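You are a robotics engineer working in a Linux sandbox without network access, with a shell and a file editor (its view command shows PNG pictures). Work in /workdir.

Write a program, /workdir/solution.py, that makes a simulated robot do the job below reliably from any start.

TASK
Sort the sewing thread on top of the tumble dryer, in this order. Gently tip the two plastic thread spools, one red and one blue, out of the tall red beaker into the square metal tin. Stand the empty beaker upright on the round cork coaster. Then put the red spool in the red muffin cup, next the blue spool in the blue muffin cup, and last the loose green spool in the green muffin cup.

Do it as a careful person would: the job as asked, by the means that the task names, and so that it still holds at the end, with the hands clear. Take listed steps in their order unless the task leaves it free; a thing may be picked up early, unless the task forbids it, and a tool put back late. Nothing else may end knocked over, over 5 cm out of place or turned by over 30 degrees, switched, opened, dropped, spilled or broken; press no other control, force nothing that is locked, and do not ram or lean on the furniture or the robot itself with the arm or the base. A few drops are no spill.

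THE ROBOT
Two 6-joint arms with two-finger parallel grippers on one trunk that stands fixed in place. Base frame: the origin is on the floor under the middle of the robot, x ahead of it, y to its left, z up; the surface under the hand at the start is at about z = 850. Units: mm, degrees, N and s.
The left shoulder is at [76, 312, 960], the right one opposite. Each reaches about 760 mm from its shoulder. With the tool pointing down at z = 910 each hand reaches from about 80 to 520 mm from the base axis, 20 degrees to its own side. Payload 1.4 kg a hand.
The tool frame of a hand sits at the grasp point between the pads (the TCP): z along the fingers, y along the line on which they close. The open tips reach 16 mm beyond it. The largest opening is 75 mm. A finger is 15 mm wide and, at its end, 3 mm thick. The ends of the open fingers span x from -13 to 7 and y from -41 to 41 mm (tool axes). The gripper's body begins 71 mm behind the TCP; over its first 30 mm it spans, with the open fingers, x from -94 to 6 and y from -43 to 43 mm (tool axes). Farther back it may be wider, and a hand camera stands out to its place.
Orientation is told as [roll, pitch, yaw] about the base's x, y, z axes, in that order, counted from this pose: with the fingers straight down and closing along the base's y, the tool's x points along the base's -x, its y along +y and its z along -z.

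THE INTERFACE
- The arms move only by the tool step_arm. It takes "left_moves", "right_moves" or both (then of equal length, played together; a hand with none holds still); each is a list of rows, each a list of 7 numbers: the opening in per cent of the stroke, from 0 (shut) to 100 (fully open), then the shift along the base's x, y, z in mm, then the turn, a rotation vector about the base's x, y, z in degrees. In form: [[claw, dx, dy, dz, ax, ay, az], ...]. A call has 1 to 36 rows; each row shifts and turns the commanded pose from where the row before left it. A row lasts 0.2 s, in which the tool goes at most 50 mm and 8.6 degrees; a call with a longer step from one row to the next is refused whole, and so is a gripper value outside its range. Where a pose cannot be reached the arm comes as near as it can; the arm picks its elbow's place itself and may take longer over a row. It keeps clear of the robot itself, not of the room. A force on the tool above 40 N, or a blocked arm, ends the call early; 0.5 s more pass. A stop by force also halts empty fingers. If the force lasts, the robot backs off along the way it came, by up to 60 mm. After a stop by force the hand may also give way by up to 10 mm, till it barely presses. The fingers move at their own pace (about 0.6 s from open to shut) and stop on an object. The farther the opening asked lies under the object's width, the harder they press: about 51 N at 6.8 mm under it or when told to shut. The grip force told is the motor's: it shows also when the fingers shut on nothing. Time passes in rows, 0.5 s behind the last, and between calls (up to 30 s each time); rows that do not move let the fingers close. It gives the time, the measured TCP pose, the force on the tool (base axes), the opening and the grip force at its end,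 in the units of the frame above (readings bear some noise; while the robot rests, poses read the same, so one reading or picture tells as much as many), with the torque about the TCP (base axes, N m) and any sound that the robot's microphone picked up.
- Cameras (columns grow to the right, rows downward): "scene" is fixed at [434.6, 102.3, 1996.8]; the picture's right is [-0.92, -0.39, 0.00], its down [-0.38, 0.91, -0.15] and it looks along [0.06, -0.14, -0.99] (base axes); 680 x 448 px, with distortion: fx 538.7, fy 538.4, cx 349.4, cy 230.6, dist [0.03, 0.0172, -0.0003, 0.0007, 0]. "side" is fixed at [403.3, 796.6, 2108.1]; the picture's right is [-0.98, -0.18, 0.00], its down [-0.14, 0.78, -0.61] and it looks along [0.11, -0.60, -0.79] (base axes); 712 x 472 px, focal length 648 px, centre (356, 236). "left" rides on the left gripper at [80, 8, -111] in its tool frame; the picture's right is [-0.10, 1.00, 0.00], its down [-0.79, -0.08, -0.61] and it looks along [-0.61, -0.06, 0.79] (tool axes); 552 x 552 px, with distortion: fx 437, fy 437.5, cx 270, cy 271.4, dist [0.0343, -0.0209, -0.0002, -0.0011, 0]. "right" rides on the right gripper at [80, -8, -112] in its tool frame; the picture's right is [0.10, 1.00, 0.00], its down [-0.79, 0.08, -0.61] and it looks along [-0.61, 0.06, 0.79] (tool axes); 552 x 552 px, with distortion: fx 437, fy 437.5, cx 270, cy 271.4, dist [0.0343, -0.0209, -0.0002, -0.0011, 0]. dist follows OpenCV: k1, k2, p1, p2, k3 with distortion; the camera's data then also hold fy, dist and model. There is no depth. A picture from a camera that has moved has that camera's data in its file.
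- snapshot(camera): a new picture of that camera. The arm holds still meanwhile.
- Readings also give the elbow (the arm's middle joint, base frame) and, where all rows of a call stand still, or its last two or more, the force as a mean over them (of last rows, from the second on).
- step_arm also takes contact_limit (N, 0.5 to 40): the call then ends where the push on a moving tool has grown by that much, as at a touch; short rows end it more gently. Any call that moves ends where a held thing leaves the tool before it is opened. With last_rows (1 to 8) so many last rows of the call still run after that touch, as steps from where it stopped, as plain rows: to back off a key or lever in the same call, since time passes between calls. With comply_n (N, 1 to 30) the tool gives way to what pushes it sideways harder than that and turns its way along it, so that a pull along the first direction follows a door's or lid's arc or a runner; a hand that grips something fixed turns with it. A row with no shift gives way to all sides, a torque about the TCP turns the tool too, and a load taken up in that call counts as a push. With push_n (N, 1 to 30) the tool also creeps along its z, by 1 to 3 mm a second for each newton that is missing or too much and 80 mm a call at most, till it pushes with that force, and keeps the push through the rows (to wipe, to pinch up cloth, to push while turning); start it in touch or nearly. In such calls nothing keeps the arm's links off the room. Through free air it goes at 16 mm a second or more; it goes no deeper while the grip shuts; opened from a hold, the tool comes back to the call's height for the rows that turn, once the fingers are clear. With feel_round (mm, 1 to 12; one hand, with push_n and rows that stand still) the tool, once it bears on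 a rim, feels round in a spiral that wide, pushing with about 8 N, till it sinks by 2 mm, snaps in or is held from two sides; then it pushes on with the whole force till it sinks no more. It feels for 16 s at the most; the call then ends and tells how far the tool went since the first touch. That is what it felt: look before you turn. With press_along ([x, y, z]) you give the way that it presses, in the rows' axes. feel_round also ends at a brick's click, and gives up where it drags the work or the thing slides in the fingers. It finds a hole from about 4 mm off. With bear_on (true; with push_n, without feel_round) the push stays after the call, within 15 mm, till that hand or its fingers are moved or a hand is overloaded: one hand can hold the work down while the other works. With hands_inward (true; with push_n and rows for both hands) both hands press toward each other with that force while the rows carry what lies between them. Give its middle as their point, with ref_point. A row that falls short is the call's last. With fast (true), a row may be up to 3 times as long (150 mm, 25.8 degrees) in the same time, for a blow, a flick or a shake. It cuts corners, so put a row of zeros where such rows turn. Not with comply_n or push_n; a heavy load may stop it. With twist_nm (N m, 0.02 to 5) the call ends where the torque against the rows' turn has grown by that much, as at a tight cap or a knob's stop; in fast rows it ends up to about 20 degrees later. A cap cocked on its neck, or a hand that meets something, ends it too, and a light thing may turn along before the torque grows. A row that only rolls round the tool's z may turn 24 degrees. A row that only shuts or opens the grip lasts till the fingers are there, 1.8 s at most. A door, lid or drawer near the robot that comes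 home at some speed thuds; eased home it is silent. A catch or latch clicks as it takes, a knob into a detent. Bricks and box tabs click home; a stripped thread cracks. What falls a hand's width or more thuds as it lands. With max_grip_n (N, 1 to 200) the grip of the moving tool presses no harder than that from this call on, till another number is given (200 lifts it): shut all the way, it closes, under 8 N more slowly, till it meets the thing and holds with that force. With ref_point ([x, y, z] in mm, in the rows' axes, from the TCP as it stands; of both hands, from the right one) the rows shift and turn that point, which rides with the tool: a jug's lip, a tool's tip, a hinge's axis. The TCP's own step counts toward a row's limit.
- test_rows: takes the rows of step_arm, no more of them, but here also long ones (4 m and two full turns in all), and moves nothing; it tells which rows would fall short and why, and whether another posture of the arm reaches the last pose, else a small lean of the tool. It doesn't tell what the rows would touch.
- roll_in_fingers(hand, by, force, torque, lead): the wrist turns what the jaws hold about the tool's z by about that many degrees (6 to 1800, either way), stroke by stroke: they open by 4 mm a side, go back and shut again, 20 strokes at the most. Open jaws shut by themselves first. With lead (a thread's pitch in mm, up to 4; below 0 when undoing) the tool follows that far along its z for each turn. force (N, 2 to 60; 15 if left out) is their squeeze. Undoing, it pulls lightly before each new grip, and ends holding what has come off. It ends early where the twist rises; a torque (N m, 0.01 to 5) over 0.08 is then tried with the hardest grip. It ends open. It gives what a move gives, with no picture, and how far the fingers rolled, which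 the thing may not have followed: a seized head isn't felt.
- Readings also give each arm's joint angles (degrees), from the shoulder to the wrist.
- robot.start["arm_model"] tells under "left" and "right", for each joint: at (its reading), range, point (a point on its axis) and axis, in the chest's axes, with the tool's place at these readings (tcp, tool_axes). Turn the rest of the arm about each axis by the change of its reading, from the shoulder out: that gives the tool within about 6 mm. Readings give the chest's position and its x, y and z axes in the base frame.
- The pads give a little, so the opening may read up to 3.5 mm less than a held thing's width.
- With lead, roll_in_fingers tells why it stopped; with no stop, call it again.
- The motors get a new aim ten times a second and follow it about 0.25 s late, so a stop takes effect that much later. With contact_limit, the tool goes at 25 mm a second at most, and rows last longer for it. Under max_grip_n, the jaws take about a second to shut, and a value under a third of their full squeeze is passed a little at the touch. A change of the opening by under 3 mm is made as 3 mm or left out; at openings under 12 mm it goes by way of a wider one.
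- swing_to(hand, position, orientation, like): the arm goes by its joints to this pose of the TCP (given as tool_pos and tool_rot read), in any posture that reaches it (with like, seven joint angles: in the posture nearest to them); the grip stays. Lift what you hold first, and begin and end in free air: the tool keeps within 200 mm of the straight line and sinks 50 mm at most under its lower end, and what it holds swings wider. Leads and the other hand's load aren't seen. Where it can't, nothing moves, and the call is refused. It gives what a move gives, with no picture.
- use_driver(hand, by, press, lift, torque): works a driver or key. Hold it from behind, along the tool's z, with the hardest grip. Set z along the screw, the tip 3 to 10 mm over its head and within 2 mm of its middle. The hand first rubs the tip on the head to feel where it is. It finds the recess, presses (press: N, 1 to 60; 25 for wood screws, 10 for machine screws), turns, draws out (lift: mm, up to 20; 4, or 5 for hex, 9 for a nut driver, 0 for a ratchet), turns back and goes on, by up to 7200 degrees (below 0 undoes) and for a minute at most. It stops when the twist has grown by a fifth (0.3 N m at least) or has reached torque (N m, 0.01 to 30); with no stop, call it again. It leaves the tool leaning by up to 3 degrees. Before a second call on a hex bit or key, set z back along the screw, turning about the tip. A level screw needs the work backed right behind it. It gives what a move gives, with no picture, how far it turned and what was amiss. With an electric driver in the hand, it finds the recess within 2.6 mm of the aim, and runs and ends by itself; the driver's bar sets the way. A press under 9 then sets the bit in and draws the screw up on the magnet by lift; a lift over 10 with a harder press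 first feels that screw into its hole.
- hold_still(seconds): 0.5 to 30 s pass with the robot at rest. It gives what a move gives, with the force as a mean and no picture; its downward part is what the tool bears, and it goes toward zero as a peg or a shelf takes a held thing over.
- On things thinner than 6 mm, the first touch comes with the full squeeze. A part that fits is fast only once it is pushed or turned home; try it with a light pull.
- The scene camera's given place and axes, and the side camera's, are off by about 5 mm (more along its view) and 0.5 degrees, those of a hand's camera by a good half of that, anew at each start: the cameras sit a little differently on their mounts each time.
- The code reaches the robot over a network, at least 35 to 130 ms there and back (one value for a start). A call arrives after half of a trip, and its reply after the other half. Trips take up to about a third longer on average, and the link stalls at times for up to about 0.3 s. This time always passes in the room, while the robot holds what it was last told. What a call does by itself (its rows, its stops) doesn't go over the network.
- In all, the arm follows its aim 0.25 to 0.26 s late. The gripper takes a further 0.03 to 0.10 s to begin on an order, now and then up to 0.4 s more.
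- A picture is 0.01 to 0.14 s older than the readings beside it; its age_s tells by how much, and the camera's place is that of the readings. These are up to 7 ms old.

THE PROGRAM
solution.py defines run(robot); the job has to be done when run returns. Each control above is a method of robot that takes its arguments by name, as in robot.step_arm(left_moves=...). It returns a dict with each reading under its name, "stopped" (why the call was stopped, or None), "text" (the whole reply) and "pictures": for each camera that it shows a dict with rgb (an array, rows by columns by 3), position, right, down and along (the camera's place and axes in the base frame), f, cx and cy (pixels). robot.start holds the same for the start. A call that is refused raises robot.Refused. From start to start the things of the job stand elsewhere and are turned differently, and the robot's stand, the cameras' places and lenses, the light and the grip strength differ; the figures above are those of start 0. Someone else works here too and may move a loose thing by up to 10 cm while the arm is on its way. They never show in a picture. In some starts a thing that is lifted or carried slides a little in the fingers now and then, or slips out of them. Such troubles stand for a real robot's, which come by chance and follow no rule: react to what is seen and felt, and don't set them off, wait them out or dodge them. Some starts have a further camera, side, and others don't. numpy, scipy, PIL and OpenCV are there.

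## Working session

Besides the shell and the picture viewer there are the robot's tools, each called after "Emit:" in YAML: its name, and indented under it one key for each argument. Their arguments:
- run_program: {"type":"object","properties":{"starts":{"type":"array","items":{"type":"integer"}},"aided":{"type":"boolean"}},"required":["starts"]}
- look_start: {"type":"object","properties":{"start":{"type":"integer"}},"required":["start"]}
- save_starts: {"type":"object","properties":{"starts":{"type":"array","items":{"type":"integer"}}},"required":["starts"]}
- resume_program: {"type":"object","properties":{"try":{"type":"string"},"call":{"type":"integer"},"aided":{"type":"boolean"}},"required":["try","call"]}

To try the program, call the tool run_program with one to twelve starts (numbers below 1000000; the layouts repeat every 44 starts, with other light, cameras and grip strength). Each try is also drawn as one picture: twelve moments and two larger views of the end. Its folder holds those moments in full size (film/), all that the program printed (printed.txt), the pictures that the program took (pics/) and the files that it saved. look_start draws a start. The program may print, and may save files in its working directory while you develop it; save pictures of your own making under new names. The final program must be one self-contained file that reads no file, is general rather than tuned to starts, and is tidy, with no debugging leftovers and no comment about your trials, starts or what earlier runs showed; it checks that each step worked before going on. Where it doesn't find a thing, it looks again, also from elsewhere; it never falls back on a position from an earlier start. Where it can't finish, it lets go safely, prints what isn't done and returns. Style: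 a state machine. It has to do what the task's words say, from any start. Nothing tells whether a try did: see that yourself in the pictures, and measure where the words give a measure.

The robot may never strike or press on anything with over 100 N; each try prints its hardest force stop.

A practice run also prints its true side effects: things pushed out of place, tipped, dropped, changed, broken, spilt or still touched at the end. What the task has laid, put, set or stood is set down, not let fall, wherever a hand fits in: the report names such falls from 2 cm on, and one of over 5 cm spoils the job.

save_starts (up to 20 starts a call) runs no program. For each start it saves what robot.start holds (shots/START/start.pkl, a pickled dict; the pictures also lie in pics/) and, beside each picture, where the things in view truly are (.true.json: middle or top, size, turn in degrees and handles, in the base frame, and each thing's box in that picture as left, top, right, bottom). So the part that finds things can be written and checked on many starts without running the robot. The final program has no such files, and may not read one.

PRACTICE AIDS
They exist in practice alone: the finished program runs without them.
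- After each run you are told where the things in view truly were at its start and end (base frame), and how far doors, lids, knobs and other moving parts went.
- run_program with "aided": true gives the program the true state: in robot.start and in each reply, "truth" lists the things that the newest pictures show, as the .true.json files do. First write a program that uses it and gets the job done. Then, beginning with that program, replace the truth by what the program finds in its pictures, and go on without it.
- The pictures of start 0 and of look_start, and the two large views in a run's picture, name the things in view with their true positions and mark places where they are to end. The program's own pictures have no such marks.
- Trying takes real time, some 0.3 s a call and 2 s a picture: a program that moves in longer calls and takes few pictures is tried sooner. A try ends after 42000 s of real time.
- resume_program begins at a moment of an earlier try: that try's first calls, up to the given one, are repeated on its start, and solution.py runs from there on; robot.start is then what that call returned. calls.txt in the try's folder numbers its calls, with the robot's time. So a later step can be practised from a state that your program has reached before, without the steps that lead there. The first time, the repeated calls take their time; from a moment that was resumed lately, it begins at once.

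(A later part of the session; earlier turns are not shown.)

```bash
cd /workdir; cat src/p3*.py src/p4*.py
```

```text
# ----------------------------------------------------------------------------------------------
# Vision: colour evidence, silhouette search and outline tracing
# ----------------------------------------------------------------------------------------------

DARK_KINDS = ("tin", "fingers")
Trace = namedtuple("Trace", "points pixels normals weight support share pose")


def sample(image, pixels):
    """Image values at an array of pixel positions; zero beyond the border."""
    rows = pixels.reshape(len(pixels), -1, 2).astype(np.float32)
    values = [cv2.remap(image, rows[i:i + 30000], None, cv2.INTER_LINEAR) for i in range(0, len(rows), 30000)]
    return np.concatenate(values).reshape(pixels.shape[:-1] + image.shape[2:])


def in_front(points):
    return (points[..., 2] > 15) & (norm(points[..., :2]) < 1.5 * points[..., 2])


def robust_fit(residuals, mean, information, rounds=5):
    """Gauss-Newton fit with a Gaussian prior; residuals maps a stack of states to whitened errors."""
    state, probes = mean.copy(), np.vstack([np.zeros(len(mean)), 0.01 * np.eye(len(mean))])
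    for _ in range(rounds):
        values = residuals(state + probes)
        error, slope = values[0], (values[1:] - values[0]).T / 0.01
        weighted = slope.T / np.sqrt(1.0 + (error / 0.7) ** 2)
        total = weighted @ slope + information
        state = state - np.linalg.solve(total, weighted @ error + information @ (state - mean))
    misfit = (residuals(state[None]) ** 2).sum() + (state - mean) @ information @ (state - mean)
    return state, np.linalg.inv(total), misfit


class Picture:
    """A camera picture with, for each colour, evidence from -1 (not it) over 0 (unknown) to 1."""

    def __init__(self, shot):
        self.rgb = np.asarray(shot["rgb"], np.float32)
        self.focal = np.array([shot["f"], shot.get("fy", shot["f"])], float)
        self.centre = np.array([shot["cx"], shot["cy"]], float)
        self.distortion = np.asarray(shot.get("dist", np.zeros(5)), float)
        self.told_pose = shift(np.asarray(shot["position"], float))
        axes = np.array([shot["right"], shot["down"], shot["along"]], float).T
        self.told_pose[:3, :3] = Rotation.from_matrix(axes).as_matrix()
        red, green, blue = np.moveaxis(cv2.GaussianBlur(self.rgb, (0, 0), 0.8), -1, 0)
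        total = red + green + blue
        warm, leafy = (red - green) / (total + 15), (green - blue) / (total + 15)
        colours = {
            "red": ramp(warm - 2 * np.maximum(leafy, 0), 0.08, 0.24),
            "blue": ramp(np.minimum(-leafy - warm, -2.5 * leafy), 0.025, 0.125),
            "green": ramp(np.minimum(-warm, leafy), 0.04, 0.14),
            "cork": ramp(np.minimum(warm, leafy), 0.085, 0.125) * ramp(total, 50, 100),
        }
        self.evidence = {name: it - (1 - it) * ramp(total, -1, 50) ** 2 for name, it in colours.items()}
        dark = np.clip(np.log2(0.5 * np.percentile(total, 88) / (total + 1)), -1, 1.5).astype(np.float32)
        self.evidence["dark"] = dark * (np.maximum.reduce(list(colours.values())) < 0.6)

    def pixels(self, points):
        """Pixel positions of points given in the camera's frame."""
        depth = np.maximum(points[..., 2], 1.0)
        x, y = points[..., 0] / depth, points[..., 1] / depth
        k1, k2, p1, p2, k3 = self.distortion
        r2 = np.minimum(x * x + y * y, 1.5)
        radial = 1 + r2 * (k1 + r2 * (k2 + r2 * k3))
        bent = [x * radial + 2 * p1 * x * y + p2 * (r2 + 2 * x * x), y * radial + 2 * p2 * x * y + p1 * (r2 + 2 * y * y)]
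        return np.stack(bent, -1) * self.focal + self.centre

    def cover(self, solids, margin):
        """Mask of what convex solids (points in the camera's frame) cover, widened by some pixels."""
        mask = np.zeros(self.rgb.shape[:2], np.uint8)
        for points in solids:
            points = points[points[:, 2] > 12]
            if len(points) >= 3:
                cv2.fillConvexPoly(mask, cv2.convexHull(self.pixels(points).round().astype(np.int32)), 1)
        return cv2.dilate(mask, np.ones((2 * margin + 1,) * 2, np.uint8)) > 0

    def match(self, evidence, kind, poses):
        """How well the silhouette of a shape fits at each pose in the camera's frame; 1 at best."""
        corners = moved(poses, SKETCH[kind]).astype(np.float32)
        pixels = self.pixels(corners).astype(np.float32)
        farthest = (pixels @ ring(1.0, 0.0, 8 if kind == "tin" else 12)[:, :2].T.astype(np.float32)).argmax(1)
        hull = np.take_along_axis(pixels, farthest[..., None], 1)
        ahead = np.roll(hull, -1, 1) - hull
        shares = (0.1, 0.3, 0.5, 0.7, 0.9) if kind == "tin" else (0.0, 0.5)
        middle = hull.mean(1, keepdims=True)
        spokes = np.concatenate([hull + ahead * share for share in shares], 1) - middle
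        band = unit(spokes) * (1.5 + norm(spokes).mean(1) * (0.05 if kind == "tin" else 0.14))[:, None, None]
        core, inner, outer = (sample(evidence, middle + at) for at in (0.45 * spokes, spokes - band, spokes + band))
        if kind == "tin":
            length = np.tile(norm(ahead), len(shares)) + 1e-3
            each = ((inner - outer) / 2).clip(0, 0.8) * (inner * outer != 0) * ramp(inner, -0.2, 1.0) + inner.clip(-1, 0.15)
            score = (each * length).sum(1) / length.sum(1)
        else:
            score = (0.35 * (core + core.clip(None, 0)) + 0.45 * (inner + inner.clip(None, 0))
                     - 1.2 * outer.clip(0) - 0.2 * outer.clip(None, 0) * inner.clip(0)).mean(1)
        return np.where(in_front(corners).all(1), score, -1.0)

    def lacks(self, evidence, kind, pose):
        """Whether the picture plainly shows something else where a shape should be."""
        middle = SKETCH[kind].mean(0)
        points = moved(pose, middle + np.vstack([share * (SKETCH[kind] - middle) for share in (0.3, 0.7)]))
        values = sample(evidence, self.pixels(points)[:, None])[:, 0] * in_front(points)
        return (values < -0.5).mean() > 0.5 and (values > 0.3).mean() < 0.2

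    def edges(self, evidence, kind, pixels, normals, reach):
        """Along each outward normal, the spot where the evidence ends, and whether there is one."""
        offsets = np.arange(-round(reach) - 5, round(reach) + 6.0)
        values = sample(evidence, pixels[:, None] + normals[:, None] * offsets[:, None])
        windows = np.lib.stride_tricks.sliding_window_view(values, 4, 1)
        inner, outer, shown = windows[:, :-7].mean(-1), windows[:, 7:].mean(-1), (windows != 0).all(-1)
        contrast = np.minimum(inner, np.maximum(-outer, (0.45 - 0.5 * outer) * shown[:, 7:] * (kind == "spool")))
        if kind in DARK_KINDS:
            contrast = (inner - outer) / 2 * ramp(inner, -0.4, 0.8) * (outer < 0.7) * shown[:, :-7] * shown[:, 7:]
        offsets = offsets[5:-5]
        merit = np.minimum(contrast, 0.6) + 0.15 * (values[:, 4:-6] - values[:, 6:-4] - np.abs(offsets) / reach)
        best = merit.argmax(1)
        offset = offsets[best]
        for _ in range(2):
            across = offset[:, None] + np.arange(-3.5, 3.6, 0.5)
            light = sample(self.rgb, pixels[:, None] + normals[:, None] * across[..., None]) ** 2.2
            behind = light[:, -2:].mean(1, keepdims=True)
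            step = light[:, :2].mean(1, keepdims=True) - behind
            shade = unit(behind + 300.0) * (kind not in DARK_KINDS)
            hue = step - 0.9 * (step * shade).sum(-1, keepdims=True) * shade
            share = ((light - behind) * hue).sum(-1) / ((step * hue).sum(-1) + 1e-6)
            offset = offset - 3.75 + 0.5 * share.clip(0, 1).sum(1)
        return pixels + normals * offset[:, None], contrast[np.arange(len(best)), best] > 0.3

    def silhouette(self, kind, pose):
        """Points of a shape on its outline at a pose in the camera's frame, and the outward normals."""
        hulls = []
        for part in PARTS[kind]:
            part = part[in_front(moved(pose, part))]
            if len(part) < 4:
                return np.zeros((0, 3)), np.zeros((0, 2))
            pixels = self.pixels(moved(pose, part)).astype(np.float32)
            order = cv2.convexHull(pixels, returnPoints=False)[:, 0]
            hulls.append((part[order], pixels[order]))
        points, normals = [], []
        for corners, pixels in hulls:
            ahead = np.roll(pixels, -1, 0) - pixels
            ends = np.r_[0.0, np.cumsum(norm(ahead))]
            stops = np.arange(0.0, ends[-1] - 1e-3, np.clip(ends[-1] / 60, 3.0, 10.0))
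            side = np.searchsorted(ends, stops, "right") - 1
            share = ((stops - ends[side]) / norm(ahead)[side])[:, None]
            free = np.array([all(cv2.pointPolygonTest(other, tuple(spot.tolist()), True) < -0.5
                                 for _, other in hulls if other is not pixels)
                             for spot in pixels[side] + ahead[side] * share], bool)
            points.append((corners[side] * (1 - share) + np.roll(corners, -1, 0)[side] * share)[free])
            normals.append(unit(ahead[side, ::-1] * [1, -1])[free])
        return np.vstack(points), np.vstack(normals)

    def misses(self, poses, trace):
        """Pixels by which a traced outline is missed at each pose in the camera's frame."""
        return ((self.pixels(moved(poses, trace.points)) - trace.pixels) * trace.normals).sum(-1)

    def trace(self, evidence, kind, outline, pose, freedom, reach):
        """Fits an outline (a function of the pose) to the picture; None if too little of it shows."""
        twist = np.zeros(6)
        for stage in (reach, 0.6 * reach, 0.35 * reach, 0.2 * reach, 0.0):
            stage = max(stage, 2.5)
            points, normals = outline(pose @ nudge(twist))
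            if len(points) < 10:
                return None
            expected = self.pixels(moved(pose @ nudge(twist), points))
            pixels, found = self.edges(evidence, kind, expected, normals, stage)
            if found.sum() < 8:
                return None
            trace = Trace(points[found], pixels[found], normals[found], 0.0, 0.0, 0.0, pose)
            information = np.diag(np.asarray(freedom, float) ** -2) * max(1.0, found.sum() / 15)
            twist = robust_fit(lambda twists: self.misses(pose @ nudge(twists), trace) * 3 / stage,
                               np.zeros(6), information, rounds=6)[0]
        pose = pose @ nudge(twist)
        noise = np.hypot(0.8, (0.9 if kind == "spool" else 0.3) * self.focal[0] / np.median(moved(pose, points)[:, 2]))
        good = np.abs(self.misses(pose, trace)) < 1.2 * noise
        if good.sum() < 8:
            return None
        inner, outer = (sample(evidence, (expected + side * normals)[:, None])[:, 0] for side in (-3, 3))
        shown = (np.abs(inner) > 0.2) & (np.abs(outer) > 0.2) & ((inner < 0.5) | (outer < 0.5) | (kind not in DARK_KINDS))
        weight = np.sqrt(min(1.0, 12 / good.sum())) / noise
        support = good.sum() / max(shown.sum(), good.sum(), 12)
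        return Trace(trace.points[good], trace.pixels[good], trace.normals[good], weight, support,
                     good.sum() / len(points), pose)


# ----------------------------------------------------------------------------------------------
# The scene: one estimate of the things' places, the cameras' errors and the arms' errors
# ----------------------------------------------------------------------------------------------

COLOURS = ("red", "blue", "green")
WORK_MIDDLE, WORK_RADIUS = np.array([600.0, 0.0]), 440.0
SEARCH_STEP = {"beaker": 6.0, "cup": 4.0, "coaster": 5.0, "tin": 10.0, "spool": 3.0}
GOOD_MATCH = {"beaker": 0.5, "cup": 0.55, "coaster": 0.5, "tin": 0.35, "spool": 0.4}
JOINT_PLAY = np.array([1.0, 1.0, 1.0, 0.3, 0.3, 0.3])
CUBE = np.array(grid([-1, 1], [-1, 1], [-1, 1]), float).T
Sighting = namedtuple("Sighting", "trace place rest")


class Belief:
    """A Gaussian estimate made of named blocks of numbers."""

    def __init__(self):
        self.mean, self.covariance, self.blocks = np.zeros(0), np.zeros((0, 0)), {}

    def __getitem__(self, name):
        return self.mean[self.blocks[name]]

    def sigma(self, name):
        return np.sqrt(np.diag(self.covariance))[self.blocks[name]]

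    def reset(self, name, sigma, value=0.0):
        if name not in self.blocks:
            self.blocks[name] = len(self.mean) + np.arange(len(sigma))
            self.mean = np.pad(self.mean, (0, len(sigma)))
            self.covariance = np.pad(self.covariance, (0, len(sigma)))
        self.loosen(name, sigma, keep=0.0)
        self.mean[self.blocks[name]] = value

    def loosen(self, name, sigma, keep=1.0):
        """Scales a block by keep and adds doubt to it."""
        block = self.blocks[name]
        self.mean[block] *= keep
        self.covariance[block] *= keep
        self.covariance[:, block] *= keep
        self.covariance[block, block] += np.square(sigma)

    def weigh(self, names, residuals, adopt):
        """Misfit of a measurement that depends on the named blocks; adopts it if asked to."""
        used = np.concatenate([self.blocks[name] for name in names])
        splits = np.cumsum([len(self.blocks[name]) for name in names])[:-1]
        prior = self.covariance[np.ix_(used, used)]
        information = np.linalg.inv(prior)
        state, posterior, misfit = robust_fit(
            lambda states: residuals(dict(zip(names, np.split(states, splits, -1)))), self.mean[used], information)
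        if adopt:
            gain = self.covariance[:, used] @ information
            self.mean += gain @ (state - self.mean[used])
            self.covariance += gain @ (posterior - prior) @ gain.T
        return misfit


class Scene:
    """What is known of the things and of where the hands and cameras truly are."""

    def __init__(self, start):
        self.belief = Belief()
        self.tin = Thing("tin", "tin", "dark")
        self.beaker = Thing("beaker", "beaker", "red")
        self.coaster = Thing("coaster", "coaster", "cork")
        self.cups = {colour: Thing(colour + " cup", "cup", colour) for colour in COLOURS}
        self.spools = {colour: Thing(colour + " spool", "spool", colour) for colour in COLOURS}
        self.things = [self.beaker, *self.cups.values(), self.coaster, self.tin, *self.spools.values()]
        self.spools["red"].sought = self.spools["blue"].sought = False
        self.mounts, self.last_joints, self.mount_known = {}, {}, set()
        self.counter_edge = -np.inf
        for name, shot in start["pictures"].items():
            if name in SIDE:
                self.mounts[name] = inverse(read_pose(start, name)) @ Picture(shot).told_pose
                self.last_joints[name] = read_joints(start, name)
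                self.belief.reset((name, "mount"), [1.8, 1.8, 3.0, 0.25, 0.25, 0.25])
                self.belief.reset((name, "joints"), [0.7, 0.7, 0.7, 2.5, 2.5, 2.5])
                self.belief.reset((name, "foot"), [6.0, 6.0, 6.0])
                self.belief.reset((name, "play"), JOINT_PLAY)
            else:
                self.belief.reset((name, "mount"), [4.0, 4.0, 8.0, 0.4, 0.4, 0.4])
< truncated lines 267-274 >
...ing, place, rest=None, doubt=40.0):
        """Starts a thing's estimate anew at a place (x, y, yaw)."""
        thing.rest = thing.rest if rest is None else rest
        thing.located, thing.missing, thing.seen_near = True, False, False
        turned = thing is self.tin or thing.kind == "spool" and thing.lying
        self.belief.reset(thing.name, [doubt, doubt, 20.0 if turned else 0.01], place)

    def lose(self, thing, hint):
        """Forgets a thing's place; it will be sought round the hint first."""
        thing.located, thing.sought, thing.hint = False, True, np.array(hint[:2])

    def slide(self, thing, offset, doubt):
        self.put(thing, self.belief[thing.name] + np.r_[offset[:2], 0.0], doubt=doubt)

    def tool(self, hand, joints, state=None):
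        """True pose of the tool at the given joint readings."""
        state = state or self.belief
        return shift(state[hand, "foot"]) @ tool_pose(hand, joints + state[hand, "joints"]) @ nudge(state[hand, "play"])

    def joints(self, hand, pose):
        """Joint readings at which the tool is truly at the poses, and whether they can be had."""
        state = self.belief
        joints, spare = solve_joints(hand, shift(-state[hand, "foot"]) @ pose @ inverse(nudge(state[hand, "play"])))
        joints = joints - state[hand, "joints"]
        return joints, (spare > 0) & (joints > JOINT_LOW).all(-1) & (joints < JOINT_HIGH).all(-1)

    def camera(self, name, picture, state=None):
        state = state or self.belief
        pose = picture.told_pose
        if name in SIDE:
            pose = self.tool(name, self.last_joints[name], state) @ self.mounts[name]
        return pose @ nudge(state[name, "mount"])

    def eye(self, hand):
        """Pose of a hand's camera in its tool frame."""
        return self.mounts[hand] @ nudge(self.belief[hand, "mount"])

    def floor(self, spots):
        """Height of what a spool would lie on at some spots."""
        if not self.tin.located:
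            return np.full(len(spots), TOP)
        local = moved(inverse(self.pose(self.tin)), np.c_[spots, np.zeros(len(spots))])
        return TOP + TIN_WALL * (beyond_tin_wall(local) < 0)

    def in_tin(self, thing):
        return thing.located and self.floor(self.spot(thing)[None])[0] > TOP

    def update(self, name, picture, arms):
        """Takes in a picture; returns the things that it shows."""
        if name in SIDE:
            self.follow_hand(name, picture, arms[name])
        view = inverse(self.camera(name, picture))
        hidden = self.robot_mask(name, picture, view, arms)
        held = [arm.held for arm in arms.values()]
        sightings = {}
        for thing in self.things:
            if thing.sought and thing not in held:
                evidence = self.evidence_for(picture, view, thing) * ~hidden
                sighting = self.sight(name, picture, evidence, view, thing)
                if sighting:
                    sightings[thing] = sighting
                elif thing.located and thing is not self.tin:
                    thing.missing |= picture.lacks(evidence, thing.kind, view @ self.pose(thing))
        seen = self.absorb(name, picture, sightings)
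        for thing in seen:
            thing.missing = False
            thing.seen_near |= name in SIDE and norm(origin(view @ self.pose(thing))) < 300
            if thing.kind == "spool" and self.in_tin(thing):
                self.keep_inside(thing)
        for thing in {self.beaker, self.coaster}.intersection(seen):
            self.counter_edge = max(self.counter_edge, self.spot(thing)[1] + COASTER_RADIUS + 5)
        return seen

    def keep_inside(self, spool):
        """Moves the tin's estimate where a spool would otherwise reach into its wall."""
        def overlap(state):
            pose = inverse(self.tin.pose_at(state["tin"])) @ spool.pose_at(state[spool.name])
            return (beyond_tin_wall(moved(pose, SKETCH["spool"])).max(-1, keepdims=True) + TIN_WALL).clip(0)

        if 0.5 < overlap(self.belief)[0] < 9.0:
            self.belief.loosen("tin", [2.0, 2.0, 0.3])
            self.belief.weigh(["tin", spool.name], lambda state: 4 * overlap(state), adopt=True)

    def follow_hand(self, hand, picture, arm):
        """Notes the arm's posture at a picture, and sets the camera's mount by the open fingers."""
        joints = solve_joints(hand, picture.told_pose @ inverse(self.mounts[hand]))[0]
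        keep = 0.9 * np.exp(-norm(joints - self.last_joints[hand]) / 30.0)
        self.belief.loosen((hand, "play"), JOINT_PLAY * np.sqrt(1 - keep**2), keep)
        self.last_joints[hand] = joints
        if hand in self.mount_known or arm.gap < STROKE - 1:
            return
        points, directions = finger_outline()

        def outline(pose):
            ahead = picture.pixels(moved(pose, points + 0.1 * directions)) - picture.pixels(moved(pose, points))
            return points, unit(ahead[:, ::-1] * [-1, 1])

        trace = picture.trace(picture.evidence["dark"], "fingers", outline, inverse(self.eye(hand)),
                              [6, 6, 6, 0.3, 0.3, 0.3], 24)
        if trace and trace.share > 0.7:
            self.belief.weigh([(hand, "mount")], lambda state: 2 * trace.weight * picture.misses(
                inverse(self.mounts[hand] @ nudge(state[hand, "mount"])), trace), adopt=True)
            self.mount_known.add(hand)

    def review_hold(self, hand, picture, arm):
        """Corrects a hold that has clearly slid or swung between the pads; False if nothing is there."""
        view, kind = inverse(self.eye(hand)), arm.held.kind
        evidence = picture.evidence[arm.held.colour] * ~picture.cover([moved(view, part) for part in hand_solids(arm.gap)], 4)

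        def outline(tool):
            points, normals = picture.silhouette(kind, tool @ arm.hold)
            return moved(arm.hold, points), normals

        for reach in (5.0, 12.0):
            trace = picture.trace(evidence, kind, outline, view, [reach, 0.7, reach, 0.7, 1.5 * reach, 0.7], 3.5 * reach)
            if trace and trace.support > 0.7 and len(trace.points) >= 15:
                hold = inverse(view) @ trace.pose @ arm.hold
                if norm(moved(hold, SKETCH[kind]) - moved(arm.hold, SKETCH[kind])).max() > 5.0:
                    arm.hold = hold
                return True
        return not picture.lacks(evidence, kind, view @ arm.hold)

    def robot_mask(self, name, picture, view, arms):
        """The part of a picture that the arms and what they hold cover."""
        solids = []
        for hand, arm in arms.items():
            tool = view @ self.tool(hand, self.last_joints[hand] if hand == name else arm.joints)
            solids += [moved(tool, part) for part in hand_solids(arm.gap)]
            if arm.held:
                solids.append(moved(tool @ arm.hold, 1.1 * np.vstack(PARTS[arm.held.kind])))
            if hand != name:
                knots = [origin(frame) for frame in arm_frames(hand, arm.joints)[:4]]
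                solids += [moved(view, np.vstack([a + 45 * CUBE, b + 45 * CUBE])) for a, b in zip(knots, knots[1:])]
                solids += [moved(tool, ball[:3] + ball[3] * CUBE) for ball in BODY_BALLS]
        return picture.cover(solids, 6 if name in SIDE else 4)

    def evidence_for(self, picture, view, thing):
        """A thing's evidence, but none for it on things of its colour and none against it where it may be hidden."""
        eye = origin(inverse(view))
        alike, screens = [], []
        for other in self.things:
            if other is thing or not other.located or other is self.coaster:
                continue
            pose = self.pose(other)
            solid = moved(view @ pose, np.vstack(PARTS[other.kind]))
            if other is self.tin:
                behind = origin(self.pose(thing) if thing.located else pose) if thing.located or thing.kind == "spool" else eye
                for wall in pose @ turn(2, [0, 90, 180, 270]):
                    if np.prod(moved(inverse(wall), np.array([eye, behind]))[:, 0] - TIN_HALF) < 0:
                        screens.append(moved(view @ wall, TIN_FACE))
            elif other.colour == thing.colour:
                alike += [solid] * (other.kind != "spool")
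            elif thing is self.coaster:
                alike.append(solid)
            elif not thing.located or norm(self.spot(other) - eye[:2]) < norm(self.spot(thing) - eye[:2]):
                screens.append(solid)
        evidence = picture.evidence[thing.colour]
        return evidence * ~(picture.cover(alike, 2) | picture.cover(screens, 2) & (evidence < 0.5))

    def search(self, picture, evidence, view, thing, centre, radius):
        """The best score of a thing's silhouette around a spot, with that place and rest."""
        step = min(SEARCH_STEP[thing.kind], radius / 3)
        offsets = np.arange(-radius, radius + 1, step)
        spots = np.array(grid(offsets, offsets)).T
        spots = centre + spots[norm(spots) <= radius + 1]
        if thing is not self.tin:
            middle = moved(view, np.c_[spots, np.full(len(spots), TOP + np.ptp(SKETCH[thing.kind][:, 2]) / 2.5)])
            spots = spots[in_front(middle) & (sample(evidence, picture.pixels(middle)[:, None])[:, 0] > 0.3)]
            spots = spots[::1 + len(spots) // 3000]
        attitudes, floors = [(thing.rest, np.arange(0.0, 90.0, 0.6 * step) if thing is self.tin else [0.0])], 0 * spots[:, 0]
        if thing.kind == "spool":
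            attitudes = [(spool_rest(False), [0.0]), (spool_rest(True), np.arange(0.0, 180.0, 15.0))]
            floors = self.floor(spots)
        results = []
        for rest, yaws in attitudes if len(spots) else []:
            scores = np.array([picture.match(evidence, thing.kind, view @ shift(*spots.T, floors) @ turn(2, yaw) @ rest)
                               for yaw in yaws])
            row, column = np.unravel_index(scores.argmax(), scores.shape)
            results.append((scores[row, column], np.r_[spots[column], yaws[row]], shift(floors[column] * UP) @ rest))
        return sorted(results, key=lambda result: -result[0])

    def sight(self, name, picture, evidence, view, thing):
        """A thing's outline in a picture, sought where it was and else all around."""
        unsure = name in SIDE and self.belief.sigma((name, "joints"))[3] > 2.0
        options, glimpses = [], []

        def consider(place, rest, reach, as_before):
            pose = view @ shift(*place[:2], 0.0) @ turn(2, place[2]) @ rest
            size = picture.focal[0] / max(norm(origin(pose)), 120.0)
            sway = 8.0 if thing.kind == "spool" else 3.0 if unsure or not as_before else 1.0
            trace = picture.trace(evidence, thing.kind, lambda at: picture.silhouette(thing.kind, at), pose,
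                                  [1.5 * reach] * 3 + [sway] * 3, max(4.0, reach * size))
            if trace and trace.support > 0.55:
                trust = (1.0 if name in SIDE else 0.4) * (0.4 if thing is self.tin else 1.0)
                merit = trace.support + trace.share + as_before * (0.15 if size > 1.6 else 0.6)
                options.append((merit, Sighting(trace._replace(weight=trust * trace.weight), place, rest)))

        regions = [(WORK_MIDDLE, WORK_RADIUS)] if thing.missing or not thing.located else []
        if not thing.located and thing.hint is not None:
            regions.insert(0, (thing.hint, 130.0))
        if thing.located:
            regions[:0] = [(self.spot(thing), 60.0 if unsure else 24.0), (self.spot(thing), 130.0)]
            if not unsure and self.belief.sigma(thing.name)[:2].max() < 8:
                consider(self.belief[thing.name], thing.rest, 5.0, True)
        if not (options and options[0][1].trace.support > 0.75 and thing.kind != "spool"):
            for centre, radius in regions:
                for score, place, rest in self.search(picture, evidence, view, thing, centre, radius):
                    if score > GOOD_MATCH[thing.kind]:
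                        consider(place, rest, SEARCH_STEP[thing.kind], False)
                        glimpses.append((score, place, rest))
                if any(sighting.trace.support > 0.7 for _, sighting in options):
                    break
        if not options:
            if thing.kind == "spool" and glimpses and (thing.missing or not thing.located):
                score, place, rest = max(glimpses, key=lambda glimpse: glimpse[0])
                if score > 0.65 and self.floor(place[None, :2])[0] > TOP:
                    self.put(thing, place, rest, 10.0)
            return None
        sighting = max(options, key=lambda option: option[0])[1]
        if not thing.located:
            self.put(thing, sighting.place, sighting.rest)
        elif thing.kind == "spool" and name not in SIDE and thing.seen_near and norm(sighting.place[:2] - self.spot(thing)) < 20:
            return sighting._replace(trace=sighting.trace._replace(weight=0.0), place=self.belief[thing.name], rest=thing.rest)
        return sighting

    def absorb(self, name, picture, sightings):
        """Adopts the outlines of one picture; a clear one that contradicts the rest has been moved."""
        parts = ("mount", "joints", "foot", "play") if name in SIDE else ("mount",)

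        def weigh(things, adopt=False):
            def residuals(state):
                view = inverse(self.camera(name, picture, state))
                return np.hstack([sightings[thing].trace.weight * picture.misses(
                    view @ thing.pose_at(state[thing.name]), sightings[thing].trace) for thing in things])
            blocks = [(name, part) for part in parts] + [thing.name for thing in things]
            return self.belief.weigh(blocks, residuals, adopt) if things else 0.0

        for thing, (_, place, rest) in sightings.items():
            period = 90.0 if thing is self.tin else 180.0
            turned = (place[2] - self.belief[thing.name][2] + period / 2) % period - period / 2
            if np.abs(rest - thing.rest).max() > 0.5 or abs(turned) > 20:
                self.put(thing, place, rest)
            else:
                self.belief.mean[self.belief.blocks[thing.name][2]] = place[2] - turned
                self.belief.loosen(thing.name, [1.0, 1.0, 3.0] if thing.kind == "spool" else [0.3, 0.3, 0.1])
        steady, odd = list(sightings), []
        while weigh(steady) > 20 + 7 * len(steady):
            odd.append(min(steady, key=lambda thing: weigh([other for other in steady if other is not thing])))
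            steady.remove(odd[-1])
        for thing in odd:
            trace, place, rest = sightings[thing]
            far = norm(place[:2] - self.spot(thing)) > 20
            if trace.support > (0.65 if far else 0.8) and trace.share > (0.3 if far else 0.5):
                self.put(thing, place, rest)
                if weigh(steady + [thing]) < weigh(steady) + 30:
                    steady.append(thing)
        weigh(steady, adopt=True)
        return steady
```

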